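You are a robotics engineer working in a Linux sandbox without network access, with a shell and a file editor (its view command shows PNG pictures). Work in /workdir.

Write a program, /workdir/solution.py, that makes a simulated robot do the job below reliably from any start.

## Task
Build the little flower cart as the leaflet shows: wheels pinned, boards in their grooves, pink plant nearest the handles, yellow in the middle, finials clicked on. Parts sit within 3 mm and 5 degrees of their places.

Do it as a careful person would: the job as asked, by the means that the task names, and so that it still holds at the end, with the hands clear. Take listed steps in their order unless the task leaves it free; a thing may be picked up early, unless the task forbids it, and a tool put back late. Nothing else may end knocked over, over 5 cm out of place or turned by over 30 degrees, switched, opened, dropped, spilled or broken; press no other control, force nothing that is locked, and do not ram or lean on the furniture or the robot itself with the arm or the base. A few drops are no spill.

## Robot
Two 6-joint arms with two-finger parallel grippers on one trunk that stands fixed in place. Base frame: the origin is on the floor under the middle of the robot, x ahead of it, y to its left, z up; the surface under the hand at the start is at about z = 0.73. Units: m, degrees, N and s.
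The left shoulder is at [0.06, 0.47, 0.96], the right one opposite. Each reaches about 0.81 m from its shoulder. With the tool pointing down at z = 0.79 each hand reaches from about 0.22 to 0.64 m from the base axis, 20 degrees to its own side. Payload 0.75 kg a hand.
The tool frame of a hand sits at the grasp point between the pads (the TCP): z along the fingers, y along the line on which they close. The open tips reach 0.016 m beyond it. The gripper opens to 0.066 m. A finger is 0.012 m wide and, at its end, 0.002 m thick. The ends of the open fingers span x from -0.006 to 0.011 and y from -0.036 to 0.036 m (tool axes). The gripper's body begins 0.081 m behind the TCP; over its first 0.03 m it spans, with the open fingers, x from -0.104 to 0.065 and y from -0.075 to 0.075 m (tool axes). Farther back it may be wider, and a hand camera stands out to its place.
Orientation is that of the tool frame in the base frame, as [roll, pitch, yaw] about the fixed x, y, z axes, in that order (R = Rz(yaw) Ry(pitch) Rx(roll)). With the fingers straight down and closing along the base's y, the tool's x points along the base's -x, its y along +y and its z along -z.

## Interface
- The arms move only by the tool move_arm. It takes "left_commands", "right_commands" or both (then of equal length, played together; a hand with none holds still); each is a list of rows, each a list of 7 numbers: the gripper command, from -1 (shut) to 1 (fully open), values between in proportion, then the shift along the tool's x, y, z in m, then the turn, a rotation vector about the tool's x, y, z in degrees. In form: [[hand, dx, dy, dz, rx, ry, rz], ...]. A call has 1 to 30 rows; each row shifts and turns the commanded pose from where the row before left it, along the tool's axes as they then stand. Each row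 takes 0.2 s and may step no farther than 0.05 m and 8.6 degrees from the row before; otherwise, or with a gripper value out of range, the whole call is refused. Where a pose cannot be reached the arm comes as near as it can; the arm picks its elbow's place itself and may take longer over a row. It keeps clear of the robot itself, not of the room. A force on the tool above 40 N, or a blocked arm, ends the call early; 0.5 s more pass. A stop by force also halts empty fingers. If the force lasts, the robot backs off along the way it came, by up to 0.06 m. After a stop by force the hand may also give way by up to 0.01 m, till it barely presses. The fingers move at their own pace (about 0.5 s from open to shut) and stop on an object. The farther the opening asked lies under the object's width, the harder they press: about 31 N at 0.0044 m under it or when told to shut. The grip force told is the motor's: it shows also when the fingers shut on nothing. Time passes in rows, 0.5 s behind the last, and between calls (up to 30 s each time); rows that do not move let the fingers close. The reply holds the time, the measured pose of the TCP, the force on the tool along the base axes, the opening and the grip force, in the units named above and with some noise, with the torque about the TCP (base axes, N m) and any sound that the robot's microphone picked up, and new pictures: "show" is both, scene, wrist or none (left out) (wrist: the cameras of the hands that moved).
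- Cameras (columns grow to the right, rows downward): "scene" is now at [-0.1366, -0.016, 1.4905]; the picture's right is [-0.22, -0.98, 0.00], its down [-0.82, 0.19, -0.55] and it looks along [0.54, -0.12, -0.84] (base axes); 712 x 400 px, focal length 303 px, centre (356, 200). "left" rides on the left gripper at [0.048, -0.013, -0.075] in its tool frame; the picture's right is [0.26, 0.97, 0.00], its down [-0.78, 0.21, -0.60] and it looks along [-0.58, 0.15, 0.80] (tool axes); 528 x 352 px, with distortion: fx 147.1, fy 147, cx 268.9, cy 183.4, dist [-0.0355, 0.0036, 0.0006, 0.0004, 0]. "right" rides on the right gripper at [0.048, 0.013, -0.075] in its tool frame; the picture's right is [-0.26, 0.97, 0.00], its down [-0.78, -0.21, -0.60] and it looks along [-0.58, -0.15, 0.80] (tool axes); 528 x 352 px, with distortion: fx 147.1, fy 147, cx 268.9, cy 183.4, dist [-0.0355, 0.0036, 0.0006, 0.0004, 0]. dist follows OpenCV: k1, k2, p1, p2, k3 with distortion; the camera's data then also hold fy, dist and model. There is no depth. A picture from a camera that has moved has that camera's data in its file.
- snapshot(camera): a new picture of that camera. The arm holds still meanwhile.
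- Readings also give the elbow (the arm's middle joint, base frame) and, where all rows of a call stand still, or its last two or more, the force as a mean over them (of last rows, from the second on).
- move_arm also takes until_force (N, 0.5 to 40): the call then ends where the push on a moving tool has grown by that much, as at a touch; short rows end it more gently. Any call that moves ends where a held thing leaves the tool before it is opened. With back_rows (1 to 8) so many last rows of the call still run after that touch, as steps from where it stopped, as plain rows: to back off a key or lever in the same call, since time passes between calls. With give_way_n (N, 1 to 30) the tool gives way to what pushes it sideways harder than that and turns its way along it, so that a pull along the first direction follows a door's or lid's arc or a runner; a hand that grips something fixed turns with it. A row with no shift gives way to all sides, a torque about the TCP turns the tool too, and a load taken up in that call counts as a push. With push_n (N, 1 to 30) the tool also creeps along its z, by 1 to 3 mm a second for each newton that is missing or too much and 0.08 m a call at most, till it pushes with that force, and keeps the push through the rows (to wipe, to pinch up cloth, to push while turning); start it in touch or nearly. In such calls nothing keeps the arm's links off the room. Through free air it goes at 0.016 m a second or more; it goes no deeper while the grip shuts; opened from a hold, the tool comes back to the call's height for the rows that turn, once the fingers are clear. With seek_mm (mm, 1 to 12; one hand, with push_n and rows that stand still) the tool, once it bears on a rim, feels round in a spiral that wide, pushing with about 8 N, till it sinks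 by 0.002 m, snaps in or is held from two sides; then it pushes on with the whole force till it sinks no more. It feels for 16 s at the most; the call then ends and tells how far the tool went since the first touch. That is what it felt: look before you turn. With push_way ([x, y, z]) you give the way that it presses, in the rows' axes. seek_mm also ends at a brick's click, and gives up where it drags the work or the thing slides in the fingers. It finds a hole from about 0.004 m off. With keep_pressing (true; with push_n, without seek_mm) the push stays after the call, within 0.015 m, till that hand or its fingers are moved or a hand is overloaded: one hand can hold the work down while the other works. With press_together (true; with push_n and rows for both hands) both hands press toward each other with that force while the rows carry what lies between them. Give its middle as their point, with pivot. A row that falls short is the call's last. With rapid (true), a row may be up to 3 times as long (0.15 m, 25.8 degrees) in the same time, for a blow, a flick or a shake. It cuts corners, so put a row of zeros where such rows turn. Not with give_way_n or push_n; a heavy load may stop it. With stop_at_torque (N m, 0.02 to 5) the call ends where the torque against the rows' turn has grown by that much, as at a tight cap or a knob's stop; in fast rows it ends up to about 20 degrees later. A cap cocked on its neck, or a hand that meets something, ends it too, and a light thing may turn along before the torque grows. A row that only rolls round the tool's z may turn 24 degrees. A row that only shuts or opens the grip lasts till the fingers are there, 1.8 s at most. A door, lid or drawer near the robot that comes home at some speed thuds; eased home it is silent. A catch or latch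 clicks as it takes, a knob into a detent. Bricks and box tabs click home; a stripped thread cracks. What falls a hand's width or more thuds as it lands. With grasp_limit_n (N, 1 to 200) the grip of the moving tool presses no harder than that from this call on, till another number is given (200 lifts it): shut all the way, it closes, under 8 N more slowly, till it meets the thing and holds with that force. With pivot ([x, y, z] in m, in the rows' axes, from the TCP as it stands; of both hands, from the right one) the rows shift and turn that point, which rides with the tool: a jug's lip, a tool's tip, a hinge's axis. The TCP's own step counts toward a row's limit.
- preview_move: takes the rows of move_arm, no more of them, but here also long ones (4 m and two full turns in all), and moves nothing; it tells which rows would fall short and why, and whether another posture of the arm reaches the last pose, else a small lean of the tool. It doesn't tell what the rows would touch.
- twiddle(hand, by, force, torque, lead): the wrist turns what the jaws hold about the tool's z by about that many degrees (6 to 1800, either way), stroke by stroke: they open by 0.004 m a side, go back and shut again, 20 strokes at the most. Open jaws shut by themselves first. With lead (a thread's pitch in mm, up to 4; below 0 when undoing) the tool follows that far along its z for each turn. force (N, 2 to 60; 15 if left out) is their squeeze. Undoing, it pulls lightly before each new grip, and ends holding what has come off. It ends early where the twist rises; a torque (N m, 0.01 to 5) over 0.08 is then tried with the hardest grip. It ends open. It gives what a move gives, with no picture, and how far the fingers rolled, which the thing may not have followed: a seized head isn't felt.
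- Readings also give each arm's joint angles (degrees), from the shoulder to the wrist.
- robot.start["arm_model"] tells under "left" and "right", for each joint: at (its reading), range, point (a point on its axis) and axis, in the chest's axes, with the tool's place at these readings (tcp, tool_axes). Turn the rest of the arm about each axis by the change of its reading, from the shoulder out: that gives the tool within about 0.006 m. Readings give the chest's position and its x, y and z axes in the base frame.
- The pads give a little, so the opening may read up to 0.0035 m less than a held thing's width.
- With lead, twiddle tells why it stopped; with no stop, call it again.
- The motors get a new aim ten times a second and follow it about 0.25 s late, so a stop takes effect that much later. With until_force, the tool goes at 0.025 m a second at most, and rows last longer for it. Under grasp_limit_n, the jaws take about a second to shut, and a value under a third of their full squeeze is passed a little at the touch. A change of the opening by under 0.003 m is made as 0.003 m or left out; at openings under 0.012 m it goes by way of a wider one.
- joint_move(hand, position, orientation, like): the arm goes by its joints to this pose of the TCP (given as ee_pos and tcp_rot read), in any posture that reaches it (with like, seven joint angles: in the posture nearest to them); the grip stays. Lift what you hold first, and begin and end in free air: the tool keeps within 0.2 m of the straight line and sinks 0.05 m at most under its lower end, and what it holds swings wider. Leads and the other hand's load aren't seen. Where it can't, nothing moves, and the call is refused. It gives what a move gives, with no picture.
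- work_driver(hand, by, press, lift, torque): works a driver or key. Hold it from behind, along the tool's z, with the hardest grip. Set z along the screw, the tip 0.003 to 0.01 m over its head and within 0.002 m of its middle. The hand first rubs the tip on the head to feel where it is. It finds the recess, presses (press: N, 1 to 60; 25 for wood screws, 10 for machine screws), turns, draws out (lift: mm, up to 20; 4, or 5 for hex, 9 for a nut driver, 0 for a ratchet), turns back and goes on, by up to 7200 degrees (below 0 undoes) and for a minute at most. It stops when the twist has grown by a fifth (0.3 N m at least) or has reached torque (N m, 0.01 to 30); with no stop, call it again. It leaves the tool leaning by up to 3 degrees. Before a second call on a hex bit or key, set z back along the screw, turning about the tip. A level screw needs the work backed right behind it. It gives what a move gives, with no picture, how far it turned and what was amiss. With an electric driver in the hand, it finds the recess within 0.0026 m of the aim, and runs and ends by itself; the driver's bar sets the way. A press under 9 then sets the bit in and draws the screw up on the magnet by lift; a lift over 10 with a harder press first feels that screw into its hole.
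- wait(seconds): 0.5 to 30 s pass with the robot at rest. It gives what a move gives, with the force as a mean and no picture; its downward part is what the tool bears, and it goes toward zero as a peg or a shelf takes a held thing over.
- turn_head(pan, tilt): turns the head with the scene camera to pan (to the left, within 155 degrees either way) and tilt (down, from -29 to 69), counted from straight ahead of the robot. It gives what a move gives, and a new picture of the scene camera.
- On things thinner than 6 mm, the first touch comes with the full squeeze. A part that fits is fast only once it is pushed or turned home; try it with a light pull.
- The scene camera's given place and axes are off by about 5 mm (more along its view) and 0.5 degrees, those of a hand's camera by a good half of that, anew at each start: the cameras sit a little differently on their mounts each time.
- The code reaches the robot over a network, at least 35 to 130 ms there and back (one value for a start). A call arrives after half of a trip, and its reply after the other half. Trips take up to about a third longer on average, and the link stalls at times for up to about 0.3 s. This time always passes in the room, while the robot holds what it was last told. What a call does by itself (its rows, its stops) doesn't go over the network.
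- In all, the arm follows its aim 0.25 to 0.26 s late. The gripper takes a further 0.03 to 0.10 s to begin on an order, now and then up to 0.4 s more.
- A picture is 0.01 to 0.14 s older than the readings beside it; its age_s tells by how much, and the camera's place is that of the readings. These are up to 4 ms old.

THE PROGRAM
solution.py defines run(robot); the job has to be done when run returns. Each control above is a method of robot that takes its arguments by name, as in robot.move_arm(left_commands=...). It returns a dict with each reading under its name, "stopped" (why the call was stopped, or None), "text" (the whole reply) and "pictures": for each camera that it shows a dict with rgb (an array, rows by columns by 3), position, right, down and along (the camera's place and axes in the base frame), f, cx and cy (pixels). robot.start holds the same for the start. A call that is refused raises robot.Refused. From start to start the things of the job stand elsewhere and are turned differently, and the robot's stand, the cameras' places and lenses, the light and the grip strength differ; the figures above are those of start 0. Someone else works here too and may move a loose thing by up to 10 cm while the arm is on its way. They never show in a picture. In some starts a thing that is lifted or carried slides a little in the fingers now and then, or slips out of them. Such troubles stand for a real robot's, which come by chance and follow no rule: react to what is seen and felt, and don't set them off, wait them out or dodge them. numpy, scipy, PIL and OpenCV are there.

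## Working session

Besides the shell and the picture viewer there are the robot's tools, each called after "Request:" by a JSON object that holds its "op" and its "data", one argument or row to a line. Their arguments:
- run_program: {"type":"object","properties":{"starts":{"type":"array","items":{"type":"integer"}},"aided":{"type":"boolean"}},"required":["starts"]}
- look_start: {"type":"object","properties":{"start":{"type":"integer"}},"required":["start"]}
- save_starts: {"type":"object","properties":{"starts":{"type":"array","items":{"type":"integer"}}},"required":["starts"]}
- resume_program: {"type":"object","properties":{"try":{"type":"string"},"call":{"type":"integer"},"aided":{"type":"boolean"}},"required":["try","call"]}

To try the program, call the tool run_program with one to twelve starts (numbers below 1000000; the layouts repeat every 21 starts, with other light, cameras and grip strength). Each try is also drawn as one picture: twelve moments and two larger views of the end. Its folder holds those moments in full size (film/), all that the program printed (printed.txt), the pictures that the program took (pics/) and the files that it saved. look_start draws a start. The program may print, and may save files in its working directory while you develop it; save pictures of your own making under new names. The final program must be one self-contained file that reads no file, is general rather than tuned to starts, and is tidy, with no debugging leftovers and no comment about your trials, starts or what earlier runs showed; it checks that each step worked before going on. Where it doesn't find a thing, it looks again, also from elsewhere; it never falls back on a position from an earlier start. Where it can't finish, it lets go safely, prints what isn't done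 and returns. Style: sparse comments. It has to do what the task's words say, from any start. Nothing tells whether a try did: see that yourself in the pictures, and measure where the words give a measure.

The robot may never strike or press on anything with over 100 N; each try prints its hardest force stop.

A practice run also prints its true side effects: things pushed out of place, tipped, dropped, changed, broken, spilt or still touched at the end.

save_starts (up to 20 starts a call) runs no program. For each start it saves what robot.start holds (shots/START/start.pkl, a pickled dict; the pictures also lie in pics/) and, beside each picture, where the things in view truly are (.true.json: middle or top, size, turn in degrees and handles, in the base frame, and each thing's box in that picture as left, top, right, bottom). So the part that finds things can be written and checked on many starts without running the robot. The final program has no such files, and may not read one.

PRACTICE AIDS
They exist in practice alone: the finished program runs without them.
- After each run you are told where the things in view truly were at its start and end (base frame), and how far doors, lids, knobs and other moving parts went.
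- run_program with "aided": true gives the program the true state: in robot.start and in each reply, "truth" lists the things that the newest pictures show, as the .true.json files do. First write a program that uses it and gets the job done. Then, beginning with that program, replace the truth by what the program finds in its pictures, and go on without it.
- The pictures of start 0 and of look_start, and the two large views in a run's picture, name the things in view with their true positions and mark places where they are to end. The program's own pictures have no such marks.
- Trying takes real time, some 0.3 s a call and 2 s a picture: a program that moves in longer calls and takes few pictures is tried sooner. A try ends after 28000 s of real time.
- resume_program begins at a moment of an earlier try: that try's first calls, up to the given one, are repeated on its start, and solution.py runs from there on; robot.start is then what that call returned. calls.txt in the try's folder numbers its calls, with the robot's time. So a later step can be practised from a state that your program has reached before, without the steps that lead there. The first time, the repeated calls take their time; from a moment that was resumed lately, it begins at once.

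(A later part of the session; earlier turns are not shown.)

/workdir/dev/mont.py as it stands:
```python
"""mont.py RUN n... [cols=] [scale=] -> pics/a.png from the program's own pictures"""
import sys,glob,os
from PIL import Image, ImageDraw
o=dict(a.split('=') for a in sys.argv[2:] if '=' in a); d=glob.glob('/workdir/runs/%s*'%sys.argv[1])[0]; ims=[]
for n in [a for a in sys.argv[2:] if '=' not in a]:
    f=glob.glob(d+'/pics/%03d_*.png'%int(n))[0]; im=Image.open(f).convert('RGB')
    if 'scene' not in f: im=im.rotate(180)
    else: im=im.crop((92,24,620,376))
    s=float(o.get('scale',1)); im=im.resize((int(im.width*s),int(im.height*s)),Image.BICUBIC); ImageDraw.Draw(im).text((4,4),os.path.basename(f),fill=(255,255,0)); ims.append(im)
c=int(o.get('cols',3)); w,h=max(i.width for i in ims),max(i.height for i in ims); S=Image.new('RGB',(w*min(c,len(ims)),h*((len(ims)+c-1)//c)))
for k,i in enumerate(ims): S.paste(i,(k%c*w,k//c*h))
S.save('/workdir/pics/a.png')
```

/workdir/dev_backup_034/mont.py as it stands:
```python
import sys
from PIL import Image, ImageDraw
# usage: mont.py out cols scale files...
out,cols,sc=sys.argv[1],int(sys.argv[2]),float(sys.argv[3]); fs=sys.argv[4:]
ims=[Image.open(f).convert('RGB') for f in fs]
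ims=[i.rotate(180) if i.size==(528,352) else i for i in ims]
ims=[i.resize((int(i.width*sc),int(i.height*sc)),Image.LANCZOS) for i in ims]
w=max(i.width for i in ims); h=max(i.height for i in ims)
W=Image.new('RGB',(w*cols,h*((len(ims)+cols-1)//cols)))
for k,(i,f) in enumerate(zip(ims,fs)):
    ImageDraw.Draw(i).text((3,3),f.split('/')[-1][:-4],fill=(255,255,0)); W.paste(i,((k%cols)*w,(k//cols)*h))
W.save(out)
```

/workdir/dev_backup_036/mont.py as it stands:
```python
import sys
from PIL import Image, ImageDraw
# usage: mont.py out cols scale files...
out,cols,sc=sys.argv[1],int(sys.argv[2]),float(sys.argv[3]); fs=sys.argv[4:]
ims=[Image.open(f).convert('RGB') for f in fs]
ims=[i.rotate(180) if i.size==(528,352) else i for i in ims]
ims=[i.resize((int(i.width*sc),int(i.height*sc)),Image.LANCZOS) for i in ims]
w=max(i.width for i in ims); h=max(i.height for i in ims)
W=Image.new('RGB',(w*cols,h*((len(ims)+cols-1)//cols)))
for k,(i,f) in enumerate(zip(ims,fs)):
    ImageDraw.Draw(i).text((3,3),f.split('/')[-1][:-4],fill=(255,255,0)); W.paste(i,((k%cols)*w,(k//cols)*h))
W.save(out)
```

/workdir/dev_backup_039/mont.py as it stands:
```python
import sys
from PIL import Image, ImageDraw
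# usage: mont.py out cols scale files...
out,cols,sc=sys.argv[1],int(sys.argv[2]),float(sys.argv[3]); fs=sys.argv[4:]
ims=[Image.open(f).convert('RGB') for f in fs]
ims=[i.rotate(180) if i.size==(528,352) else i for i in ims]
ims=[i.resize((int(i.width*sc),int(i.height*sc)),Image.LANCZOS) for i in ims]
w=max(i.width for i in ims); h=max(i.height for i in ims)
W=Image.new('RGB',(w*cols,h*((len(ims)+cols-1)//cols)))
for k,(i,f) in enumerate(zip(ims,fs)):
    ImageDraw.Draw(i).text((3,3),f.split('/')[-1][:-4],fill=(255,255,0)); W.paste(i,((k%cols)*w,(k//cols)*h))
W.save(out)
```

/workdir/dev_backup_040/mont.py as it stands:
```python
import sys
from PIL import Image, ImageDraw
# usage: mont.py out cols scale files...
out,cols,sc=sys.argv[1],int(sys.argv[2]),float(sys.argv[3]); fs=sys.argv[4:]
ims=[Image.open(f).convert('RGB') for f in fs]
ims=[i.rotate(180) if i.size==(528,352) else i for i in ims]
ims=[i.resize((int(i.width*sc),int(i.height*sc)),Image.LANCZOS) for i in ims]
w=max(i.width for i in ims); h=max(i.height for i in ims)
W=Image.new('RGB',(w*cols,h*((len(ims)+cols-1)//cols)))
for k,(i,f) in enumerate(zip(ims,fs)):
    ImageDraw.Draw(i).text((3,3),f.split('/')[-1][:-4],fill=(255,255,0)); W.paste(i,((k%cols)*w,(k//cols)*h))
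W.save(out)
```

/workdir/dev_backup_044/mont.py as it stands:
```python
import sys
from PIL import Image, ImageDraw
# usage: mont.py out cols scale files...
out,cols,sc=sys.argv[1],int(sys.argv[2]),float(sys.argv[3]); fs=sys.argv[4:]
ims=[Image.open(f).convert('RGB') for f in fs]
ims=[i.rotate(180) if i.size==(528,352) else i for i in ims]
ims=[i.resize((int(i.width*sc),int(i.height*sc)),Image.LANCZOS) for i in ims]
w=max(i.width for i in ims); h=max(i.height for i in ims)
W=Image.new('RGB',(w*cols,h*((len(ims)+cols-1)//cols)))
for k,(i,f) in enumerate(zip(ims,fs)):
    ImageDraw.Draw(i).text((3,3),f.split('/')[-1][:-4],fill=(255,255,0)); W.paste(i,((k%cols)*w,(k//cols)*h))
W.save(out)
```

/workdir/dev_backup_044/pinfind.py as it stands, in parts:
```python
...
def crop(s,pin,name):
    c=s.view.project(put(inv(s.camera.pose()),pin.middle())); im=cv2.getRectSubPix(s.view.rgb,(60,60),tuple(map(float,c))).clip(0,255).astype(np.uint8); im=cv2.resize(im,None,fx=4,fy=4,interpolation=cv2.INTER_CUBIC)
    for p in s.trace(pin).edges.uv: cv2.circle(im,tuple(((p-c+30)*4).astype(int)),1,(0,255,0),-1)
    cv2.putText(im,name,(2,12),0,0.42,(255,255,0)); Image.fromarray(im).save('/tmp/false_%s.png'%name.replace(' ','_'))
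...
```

View /workdir/pics/a.png

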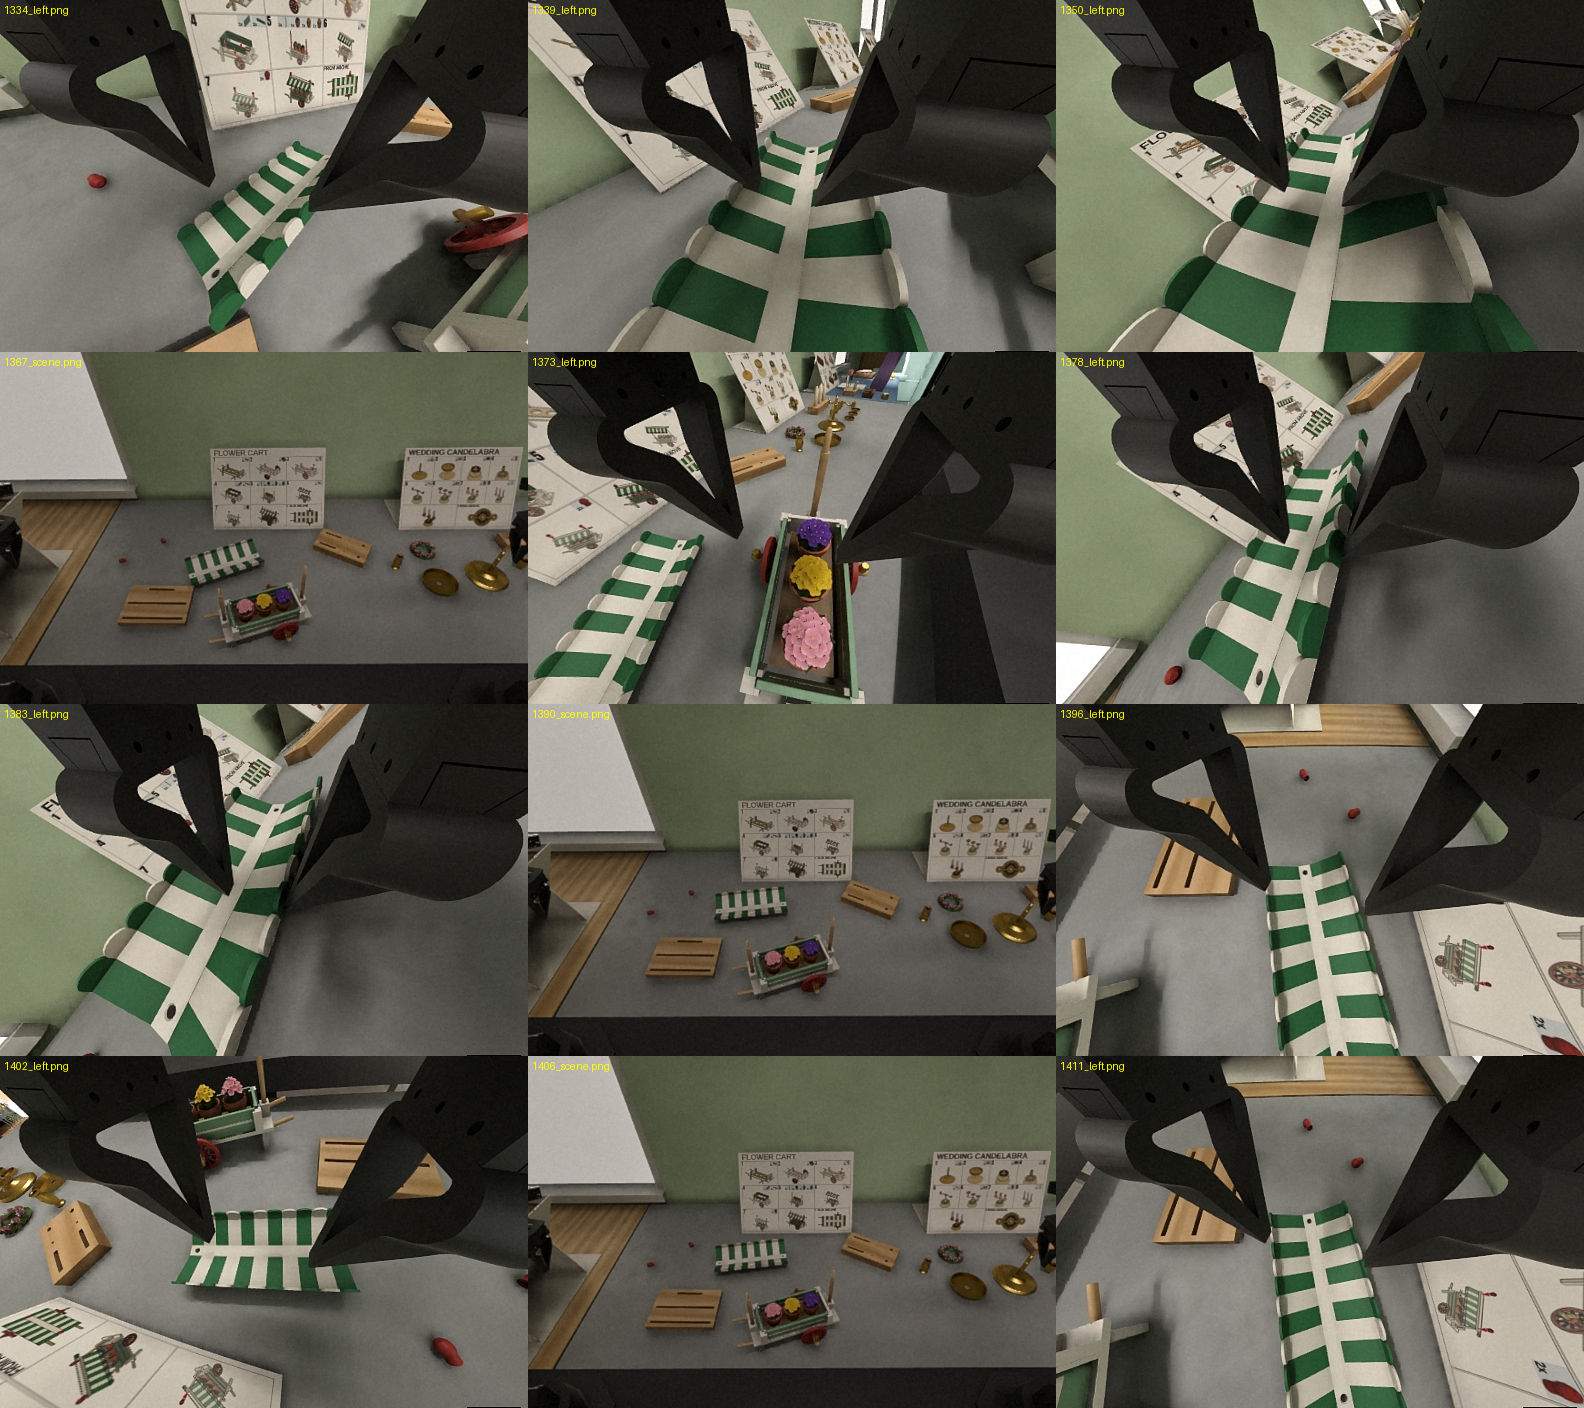

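```bash
cd /workdir && for r in 029 031 034 036 037 038 039 040 043 044 045; do for d in runs/${r}_*; do [ -f $d/printed.txt ] && grep -H -E "left the tool|slipped|has slid" $d/printed.txt | sed 's/runs\///; s/\/printed.txt:Trouble with//; s/the held thing left the tool.*//' ; done; done 2>/dev/null; ls runs | cut -c1-3 | uniq -c | tail -18 | tr '\n' ' '
```

```text
031_start3 fitting a wheel: right arm: stopped in row 19 (right hand): 
031_start3 fitting a canopy: left arm: stopped in row 1 (left hand): 
031_start3 fitting a canopy: left arm: stopped in row 1 (left hand): 
034_start32 fitting a wheel: right arm: stopped in row 10 (right hand): 
034_start35 fitting a finial: left arm: stopped (left hand): 
034_start35 fitting a finial: the finial slipped out
034_start40 fitting a purple plant: right arm: stopped in row 6 (right hand): 
036_start11/printed.txt:7 the pink plant slipped out
036_start3/printed.txt:0 right arm: stopped in row 14 (right hand): 
036_start3/printed.txt:1 right arm: stopped (right hand): 
036_start3/printed.txt:1 right arm: stopped (right hand): 
036_start3/printed.txt:1 right arm: stopped (right hand): 
036_start3/printed.txt:1 right arm: stopped (right hand): 
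036_start3/printed.txt:SKIP 1 fitting a wheel right arm: stopped (right hand): 
036_start5/printed.txt:4 left arm: stopped in row 8 (left hand): 
036_start5/printed.txt:7 the pink plant slipped out
036_start5/printed.txt:7 left arm: stopped in row 5 (left hand): 
036_start8/printed.txt:1 right arm: stopped (right hand): 
036_start8/printed.txt:1 right arm: stopped (right hand): 
038_start10/printed.txt:7 left arm: stopped in row 4 (left hand): 
038_start13/printed.txt:7 right arm: stopped in row 1 (right hand): 
038_start13/printed.txt:8 the yellow plant has slid in the fingers
038_start4/printed.txt:8 the yellow plant has slid in the fingers
038_start4/printed.txt:8 right arm: stopped (right hand): 
039_start66 fitting a wheel: right arm: stopped (right hand): 
040_start65 fitting a wheel: right arm: stopped in row 19 (right hand): 
040_start72 fitting a canopy: left arm: stopped in row 9 (left hand): 
040_start81 fitting a wheel: right arm: stopped in row 11 (right hand): 
040_start87 fitting a wheel: right arm: stopped (right hand): 
040_start87 clicking the finials on: right arm: stopped (left hand): 
043_start62 fitting a pink plant: right arm: stopped in row 6 (right hand): 
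044_start104 fitting a canopy: left arm: stopped in row 5 (left hand): 
044_start106 fitting a canopy: left arm: stopped in row 10 (left hand): 
044_start108 bringing the chassis within reach: right arm: stopped (right hand): 
044_start108 fitting a wheel: right arm: stopped in row 27 (right hand): 
044_start109 fitting a canopy: left arm: stopped in row 12 (left hand): 
045_start108 fitting a wheel: right arm: stopped (right hand): 
045_start108 fitting a finial: left arm: stopped in row 8 (left hand): 
045_start109 fitting a side board: left arm: stopped in row 26 (left hand): 
      1 028       3 029       6 030      10 031       9 032      12 033      12 034      12 035       6 036       1 037       6 038      12 039      12 040       2 041       1 042      12 043      12 044       3 045 
```

```bash
cd /workdir && ls runs/044_start109/pics/*.png | xargs -n1 basename | sort -n | tail -112 | head -30 | tr '\n' ' '; echo; ls runs/044_start105/pics/*.png | xargs -n1 basename | sort -n | tail -36 | tr '\n' ' '; echo; ls runs/044_start108/pics/*.png | xargs -n1 basename | sort -n | tail -130 | head -60| tr '\n' ' '; echo; tail -90 runs/044_start105/calls.txt | awk '{printf "%s:%s:%s ", $1,$2,$4}'; sed -n 1,200p dev/30_shapes.py | grep -n "CANOPY" -A14 | head -50
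```

```text
1136_right.png 1139_left.png 1148_right.png 1150_left.png 1155_scene.png 1165_left.png 1169_left.png 1182_left.png 1187_left.png 1189_right.png 1192_left.png 1194_right.png 1203_left.png 1205_right.png 1212_left.png 1214_right.png 1232_scene.png 1233_scene.png 1238_right.png 1257_scene.png 1258_scene.png 1259_scene.png 1264_left.png 1268_scene.png 1273_left.png 1277_left.png 1281_left.png 1289_right.png 1299_left.png 1304_left.png 
590_right.png 592_left.png 595_right.png 597_left.png 601_right.png 603_left.png 607_right.png 609_left.png 614_right.png 616_left.png 637_right.png 639_left.png 647_right.png 649_left.png 653_right.png 655_left.png 658_right.png 660_left.png 665_right.png 667_left.png 688_right.png 690_left.png 698_right.png 700_left.png 704_right.png 706_left.png 709_right.png 711_left.png 716_right.png 718_left.png 726_right.png 728_left.png 737_right.png 739_left.png 743_right.png 745_left.png 
165_left.png 189_left.png 204_left.png 215_right.png 219_right.png 242_right.png 253_scene.png 254_scene.png 259_left.png 268_right.png 278_left.png 284_left.png 296_left.png 311_left.png 312_scene.png 323_right.png 327_right.png 340_right.png 342_right.png 346_right.png 352_right.png 360_right.png 366_right.png 376_right.png 377_scene.png 382_right.png 386_right.png 398_right.png 417_right.png 422_right.png 426_right.png 443_scene.png 444_scene.png 449_right.png 454_right.png 459_right.png 484_right.png 490_right.png 494_right.png 513_scene.png 514_scene.png 519_right.png 528_left.png 532_scene.png 538_right.png 542_right.png 546_right.png 550_scene.png 555_right.png 560_right.png 564_right.png 574_left.png 582_right.png 591_left.png 595_left.png 604_right.png 610_right.png 615_right.png 619_right.png 627_left.png 
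641:786.5:joint_move 642:787.6:wait 643:787.6:snapshot 644:789.1:wait 645:789.2:snapshot 646:790.1:joint_move 647:790.9:joint_move 648:791.7:joint_move 649:792.4:joint_move 650:793.2:joint_move 651:794.0:joint_move 652:795.0:wait 653:795.0:snapshot 654:796.6:wait 655:796.7:snapshot 656:797.8:joint_move 657:798.6:joint_move 658:799.6:wait 659:799.7:snapshot 660:801.3:wait 661:801.3:snapshot 662:802.5:joint_move 663:803.5:wait 664:803.6:snapshot 665:805.2:wait 666:805.2:snapshot 667:806.4:joint_move 668:807.2:joint_move 669:808.0:joint_move 670:809.0:wait 671:809.0:snapshot 672:810.5:wait 673:810.6:snapshot 674:811.5:joint_move 675:812.3:joint_move 676:813.0:joint_move 677:813.8:joint_move 678:814.6:joint_move 679:815.3:joint_move 680:816.4:wait 681:816.4:snapshot 682:817.9:wait 683:818.0:snapshot 684:818.9:joint_move 685:819.7:joint_move 686:820.5:joint_move 687:821.2:joint_move 688:822.0:joint_move 689:822.8:joint_move 690:823.8:wait 691:823.9:snapshot 692:825.3:wait 693:825.4:snapshot 694:826.5:joint_move 695:827.3:joint_move 696:828.3:wait 697:828.4:snapshot 698:829.9:wait 699:830.0:snapshot 700:831.4:joint_move 701:832.1:joint_move 702:832.9:joint_move 703:833.6:joint_move 704:834.4:joint_move 705:835.2:joint_move 706:835.9:joint_move 707:837.5:wait 708:839.0:wait 709:845.7:move_arm 710:850.2:move_arm 711:851.0:joint_move 712:855.2:wait 713:856.8:wait 714:861.0:wait 715:862.5:wait 716:866.7:wait 717:868.2:wait 718:872.5:wait 719:874.0:wait 720:878.2:wait 721:879.8:wait 722:884.0:wait 723:885.5:wait 724:889.8:wait 725:891.3:wait 726:895.6:wait 727:897.1:wait 728:908.1:move_arm 729:913.3:move_arm 730:914.0:joint_move 66:CHASSIS, WHEEL, CANOPY = chassis(), wheel(), canopy()
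67-SIDE_BOARD, TAIL_BOARD = board(86), board(38)
68-PLANTS = {'pink': plant(PINK), 'yellow': plant(YELLOW), 'purple': plant(PURPLE)}
69-PIN = Shape([Cone(BRASS, (0, 0, -18.5), (0, 0, -15), 0.6, 2, edges=False),
70-             *lathe(BRASS, [(-15, 2), (0, 2), (0, 5.7), (14.8, 5.7), (16.5, 4.1)])])
71-POLE = Shape(lathe(WOOD, [(0, 5), (130, 5), (130, 3.2), (150.5, 3.2), (154, 1.6)]))
72-FINIAL = Shape([Ball(RED, (0, 0, 3), 9.2),
73-                Cone(RED, (0, 0, -12), (0, 0, -2), 6.8, cuts=[Cone(DARK, (0, 0, -12), (0, 0, -2), 3.4)])])
74-BOARD_RACK = Shape([box(WOOD, (-97.5, 97.5), (-65, 65), (0, 18), cuts=[
75-    box(DARK, (-half, half), (y - 3.5, y + 3.5), (6, 18)) for y, half in ((-50, 87), (0, 87), (50, 39))])])
76-WHEEL_RACK = Shape([box(WOOD, (-90, 90), (-50, 50), (0, 27), cuts=[hole for y in (-30, 30) for hole in (
77-    box(DARK, (-75, -15), (y - 4.5, y + 4.5), (6, 27)),
78-    Cone(DARK, (15, y, 6), (15, y, 27), 2.8), Cone(DARK, (65, y, 6), (65, y, 27), 5.6))])])
79-LEAFLET = Shape([box(WHITE, (0, 3), (-210, 210), (0, 297), T=pose(R=ry(26)))])
80-FINGERS = finger(-1), finger(1)
```

```bash
cd /workdir && python dev/mont.py 044_start105 590 592 614 616 700 706 726 728 737 739 743 745 scale=0.9
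```

```text
(no output)
```

View /workdir/pics/a.png

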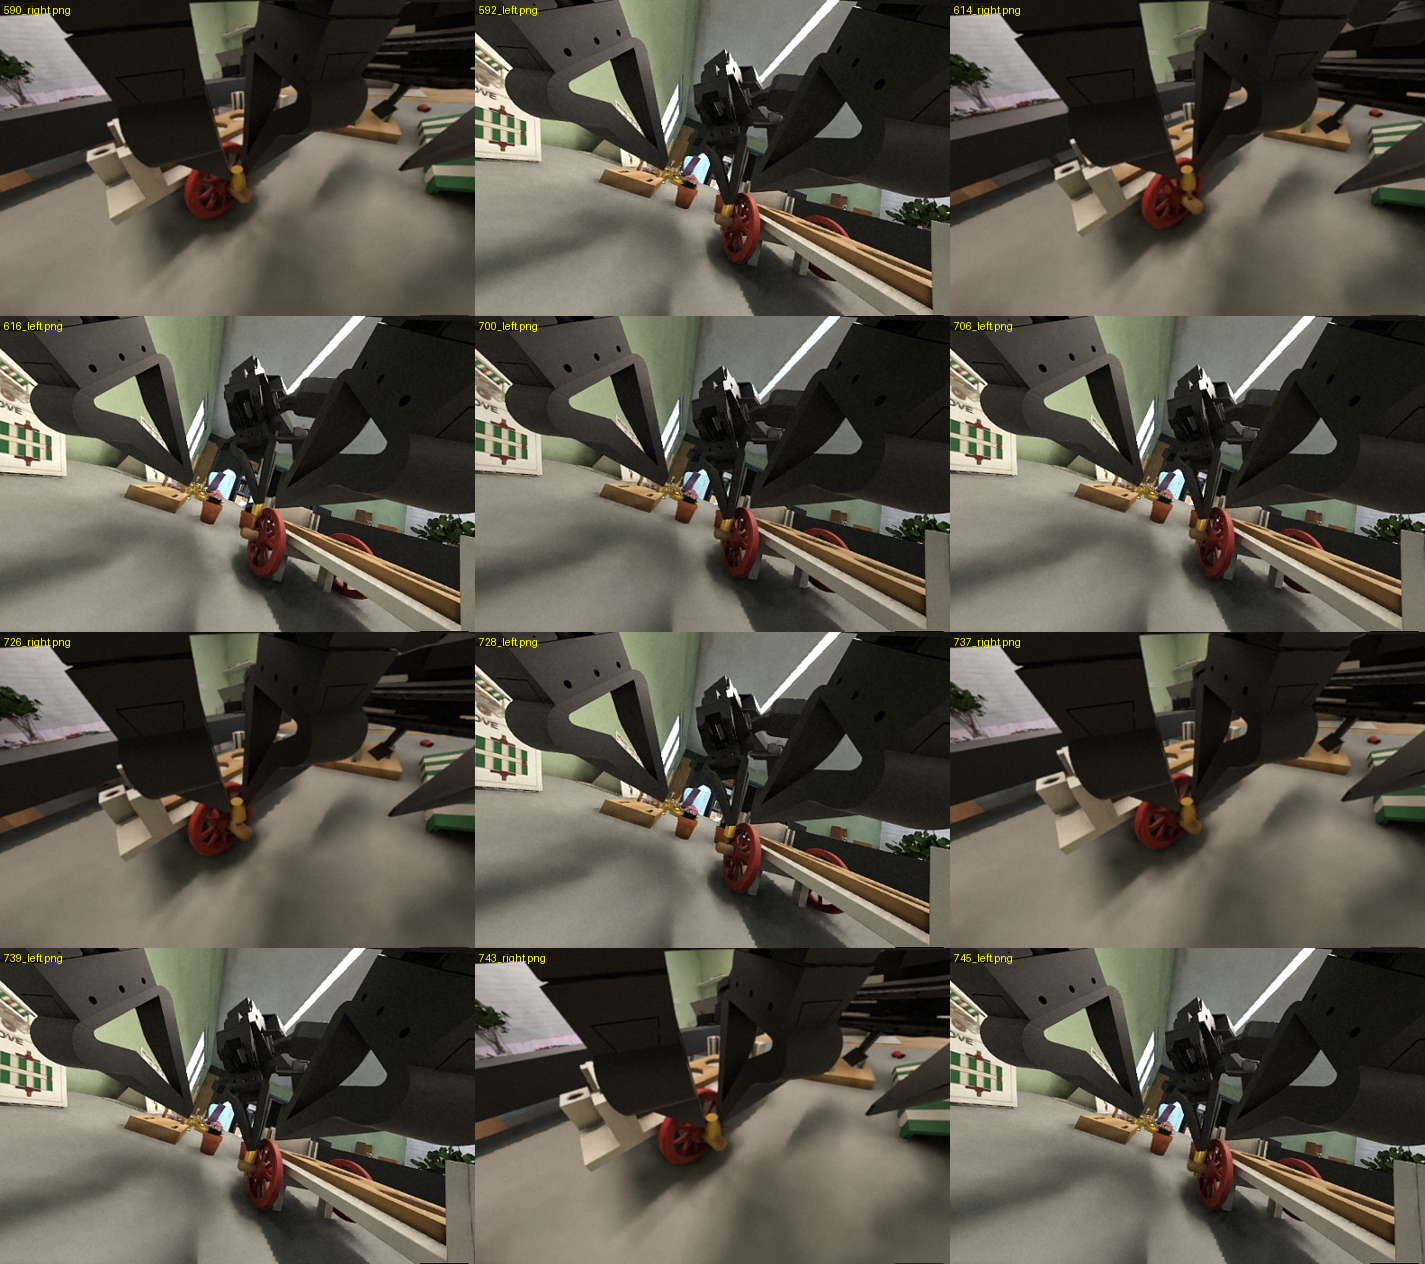

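```bash
cd /workdir && sed -n 182,238p runs/045_start108/log.txt | cut -c1-210; ls runs/044_start105/pics/*.png | xargs -n1 basename | sort -n | tail -88 | head -54 | tr '\n' ' '
```

```text
#670 980s STEP 5 cpu 234
  @671 scene: (wheel 0.43) (board 0.64) (canopy 0.59) (chassi 0.48) (pink 0.57) (yellow 0.46) (purple 0.17) (finial 0.00) (finial 0.33) (linch 0.00)
#671 980s TAKE linch pin right cost 4.2 g25 skew 0 [509.4 -278.0 735.7 | 179.5 90.0 -90.8] tilt 22 22
  @678 right: f0.99 wheelR 0.90/93~1.2 pink 0.71/61~1.0 purple 0.73/91~1.0 pole 0.98/52~1.0 pole 0.93/49~1.1 ; linch 0.73/22~0.3 ; (linch 0.62)
#685 1033s gap 10.4
  @682 right: f0.97 wheelR 0.85/125~0.3 pink 0.73/87~0.3 purple 0.75/99~0.3 pole 0.99/51~0.3 pole 0.98/60~0.3 ; linch 0.70/30~0.1 ; (linch 0.67)
  @695 right: wheelR 0.94/217~0.0 canopy 0.80/46~1.0 yellow 0.58/74~0.4 purple 0.55/45~0.2 pole 0.97/37~0.1 pole 0.98/12~0.3 ; linch 0.79/24~0.1 ;
  @710 right: f0.68 wheelR 0.96/222~0.5 canopy 0.90/100~0.1 pink 0.74/16~0.3 yellow 0.72/74~0.5 purple 0.69/53~0.4 pole 1.00/41~0.5 pole 0.99/15~0.6 ; linch 0.76/21~0.6 ;
#710 1064s TAKE linch pin right cost 4.9 g1 skew 0 [401.3 -278.3 735.7 | 140.0 -90.0 0.0] tilt 34 56
  @716 right: f0.92 wheelR 0.89/94~1.1 pink 0.73/71~1.0 yellow 0.87/47~0.6 purple 0.83/79~1.0 pole 0.91/26~0.9 ; linch 0.82/25~0.3 ; (linch 0.56)
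#724 1087s gap 10.4
  @721 right: f0.94 wheelR 0.92/53~0.4 pink 0.75/100~0.3 yellow 0.96/44~0.3 purple 0.79/81~0.4 pole 0.85/15~0.4 ; linch 0.73/30~0.2 ; (linch 0.60)
#738 1117s watch 2 125
  @735 right: {no 0.65>0.66} boardR 0.83/42~1.2 canopy 0.77/179~1.1 chassi 0.83/301~0.6 !wheel 0.32/191~0.5 wheel 0.52/7~0.6 !side 0.36/8~1.1 side 0.64/11~1.1 tail 0.74/7~1.1 ; {no 0.45>0.55} linch 0.45/23~0.4 
  @740 right: {no 0.55>0.56} chassi 0.81/300~0.1 !wheel 0.23/190~0.1 !wheel 0.18/7~0.0 ; {no 0.49>0.72} linch 0.49/23~0.1 ;
  @742 left: chassi 0.88/427~1.4 !wheel 0.35/144~1.4 !wheel 0.29/11~1.6 ; {no 0.25>0.45} !linch 0.25/22~1.1 ;
#742 1120s measure [[-1.3,-0.3,11.5]] doubt 2.29
  @746 right: {no 0.56>0.56} chassi 0.83/256~0.2 !wheel 0.27/179~0.2 !wheel 0.37/6~0.2 ; {no 0.36>0.48} !linch 0.36/23~0.0 ;
  @748 left: chassi 0.88/434~0.3 !wheel 0.37/137~0.2 !wheel 0.36/12~0.2 ; {no 0.25>0.53} !linch 0.25/20~0.6 ;
#748 1124s measure [[0.2,0.2,3.8]] doubt 2.29
  @763 right: {no 0.53>0.53} chassi 0.80/227~0.3 !wheel 0.26/164~0.3 !wheel 0.27/12~0.3 ; {no 0.51>0.70} linch 0.51/28~0.1 ;
  @765 left: chassi 0.87/436~0.3 !wheel 0.35/130~0.2 !wheel 0.28/11~0.2 ; {no 0.19>0.42} !linch 0.19/19~1.2 ;
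#765 1138s touch [[-1.1,1.4,-2.6]] 
#772 1143s TRUTH linch pin [281.,-38.,789.] -6.0
#772 1143s TRUTH cart wheel [298.,-38.,781.] -85.0
  @772 right: {no 0.16>0.19} !chassi 0.21/212~3.3 !wheel 0.11/157~3.5 !wheel 0.12/20~3.4 ; {no 0.38>0.43} !linch 0.38/25~0.1 ;
  @774 left: {no 0.27>0.26} !chassi 0.25/466~5.7 !wheel 0.35/120~6.9 !wheel 0.09/14~6.7 ; {no 0.50>0.48} linch 0.50/16~0.7 ;
#781 1150s RECOVER the cart is not where it was
  @790 scene: (wheel 0.68) (board 0.63) (canopy 0.59) (chassi 0.43) (pink 0.58) (yellow 0.46) (purple 0.52) (finial 0.29) (finial 0.30)
  @791 scene: (wheel 0.69) (board 0.63) (canopy 0.58) (chassi 0.44) (pink 0.57) (yellow 0.46) (purple 0.51) (finial 0.28) (finial 0.33)
  @796 left: f0.99 {BOLD 0.57>0.87} wheelR 0.98/85~3.2 canopy 0.99/145~1.0 chassi 0.85/431~5.1 pink 0.91/12~3.0 yellow 0.94/16~3.6 purple 0.93/20~3.3 wheel 0.76/38~5.7 pole 0.82/24~3.3 wheel 0.64/48~4.1 pole 0.
  @801 right: wheelR 0.85/47~1.0 pink 0.76/96~1.2 yellow 0.87/84~0.7 purple 0.77/71~1.0 pole 1.00/12~0.5 ; {no 0.64>0.65} linch 0.64/28~0.2 ;
  @817 right: f1.00 wheelR 0.87/54~0.2 pink 0.75/67~0.3 yellow 0.85/91~0.2 purple 0.82/76~0.2 pole 0.90/10~0.2 ; linch 0.85/23~0.1 ;
#817 1223s TAKE linch pin right cost 5.2 g2 skew 0 [399.1 -280.2 735.7 | 19.8 90.0 0.0] tilt 42 48
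  @825 right: f1.00 wheelR 0.87/48~0.3 pink 0.69/79~0.3 yellow 0.84/88~0.4 purple 0.82/78~0.3 pole 1.00/16~0.3 ; linch 0.91/23~0.3 ; (linch 0.56)
#834 1248s gap 10.4
  @830 right: f0.94 wheelR 1.00/24~0.4 pink 0.77/100~0.4 yellow 0.81/99~0.3 purple 0.83/108~0.4 ; linch 0.84/30~0.1 ; (linch 0.59)
#846 1276s watch 2 149
  @843 right: boardR 0.85/40~1.1 canopy 0.87/246~1.8 chassi 0.83/298~1.1 !wheel 0.32/186~0.9 !wheel 0.40/12~1.0 !side 0.15/7~1.0 side 0.63/13~1.0 tail 0.97/7~1.0 ; {no 0.56>0.64} linch 0.56/28~0.3 ;
  @848 right: {no 0.59>0.59} chassi 0.83/297~0.2 !wheel 0.29/186~0.2 wheel 0.52/12~0.2 ; {no 0.42>0.43} linch 0.42/27~0.1 ;
  @850 left: chassi 0.83/368~1.5 wheel 0.46/54~1.4 wheel 0.76/24~1.7 ; {no 0.65>0.67} linch 0.65/13~0.4 ;
#850 1279s measure [[-1.4,1.,11.5]] doubt 1.34
  @854 right: {no 0.58>0.58} chassi 0.81/265~0.4 !wheel 0.29/171~0.3 wheel 0.77/11~0.5 ; {no 0.32>0.32} !linch 0.32/23~0.0 ;
  @856 left: chassi 0.80/368~0.2 wheel 0.42/56~0.2 wheel 0.75/24~0.2 ; {no 0.66>0.88} linch 0.66/14~0.1 ;
#856 1283s measure [[-0.1,0.1,3.]] doubt 1.13
  @870 right: {no 0.56>0.56} chassi 0.83/233~0.5 !wheel 0.23/158~0.6 wheel 0.70/11~0.6 ; {no 0.28>0.32} !linch 0.28/22~0.1 ;
  @872 left: chassi 0.82/364~0.5 !wheel 0.39/57~0.5 wheel 0.79/22~0.6 ; linch 0.86/14~0.2 ;
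#872 1296s touch [[0.,0.,-3.9]] 
  @878 right: {no 0.52>0.52} chassi 0.81/164~0.7 !wheel 0.26/140~1.1 !wheel 0.45/16~0.8 ; {no 0.42>0.43} linch 0.42/17~0.3 ;
  @880 left: chassi 0.80/362~0.6 !wheel 0.39/60~0.5 wheel 0.63/22~0.6 ; {no 0.62>0.76} linch 0.62/11~0.1 ;
#880 1302s touch [[1.,0.3,-16.4]] 
  @883 right: {no 0.51>0.52} chassi 0.78/154~0.6 !wheel 0.29/144~0.5 wheel 0.54/23~0.7 ; {no 0.51>0.52} linch 0.51/18~0.1 ;
  @885 left: chassi 0.80/356~0.2 !wheel 0.36/59~0.2 wheel 0.77/21~0.1 ; linch 0.87/14~0.1 ;
#885 1306s touch [[-0.1,-0.2,-18.6]] 
  @895 right: f0.90 wheelR 0.89/9~1.4 boardR 0.93/34~0.8 canopy 0.86/206~0.8 chassi 0.78/208~0.6 !wheel 0.38/145~0.6 wheel 0.49/8~0.7 side 0.57/8~0.8 ; {no 0.40>0.48} linch 0.40/20~0.3 ; (linch 0.82)
  @897 left: f0.76 wheelR 0.88/69~0.1 chassi 0.82/357~0.1 yellow 0.97/12~0.3 purple 0.96/18~0.2 !wheel 0.38/59~0.0 wheel 0.73/22~0.2 ; linch 1.00/22~0.3 ; (linch 0.76)
#900 1326s RELEASED linch pin [[-0.1,-0.2,0.4]] [39.8 80.7 45.0 | 0.2 0.3 -130.0]
273_right.png 288_right.png 294_right.png 296_left.png 300_right.png 302_left.png 312_right.png 314_left.png 321_right.png 323_left.png 329_right.png 331_left.png 340_right.png 342_left.png 346_scene.png 351_right.png 356_right.png 373_right.png 378_right.png 381_left.png 385_right.png 387_left.png 401_right.png 403_left.png 409_right.png 411_left.png 421_right.png 423_left.png 427_scene.png 432_right.png 436_right.png 455_right.png 460_right.png 462_left.png 465_right.png 467_left.png 497_right.png 499_left.png 507_right.png 509_left.png 526_scene.png 527_scene.png 532_left.png 553_scene.png 554_scene.png 559_right.png 564_right.png 566_left.png 569_right.png 571_left.png 582_right.png 584_left.png 590_right.png 592_left.png 
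```

```bash
cd /workdir && cat > /tmp/z.py <<'E'
import glob
from PIL import Image, ImageDraw
d='/workdir/runs/044_start105/pics/'
L=[462,467,499,509,566,571,584,592,597,603,609,616,639,649,655,660,667,690,700,706,711,718,728,739,745]
ims=[]
for n in L:
    im=Image.open(d+'%d_left.png'%n).convert('RGB').rotate(180).crop((250,195,350,300)).resize((300,315),Image.BICUBIC); ImageDraw.Draw(im).text((4,4),str(n),fill=(255,255,0)); ims.append(im)
c=6; S=Image.new('RGB',(300*c,315*((len(ims)+c-1)//c)))
for k,i in enumerate(ims): S.paste(i,(k%c*300,k//c*315))
S.save('/workdir/pics/a.png')
E
python /tmp/z.py
```

```text
(no output)
```

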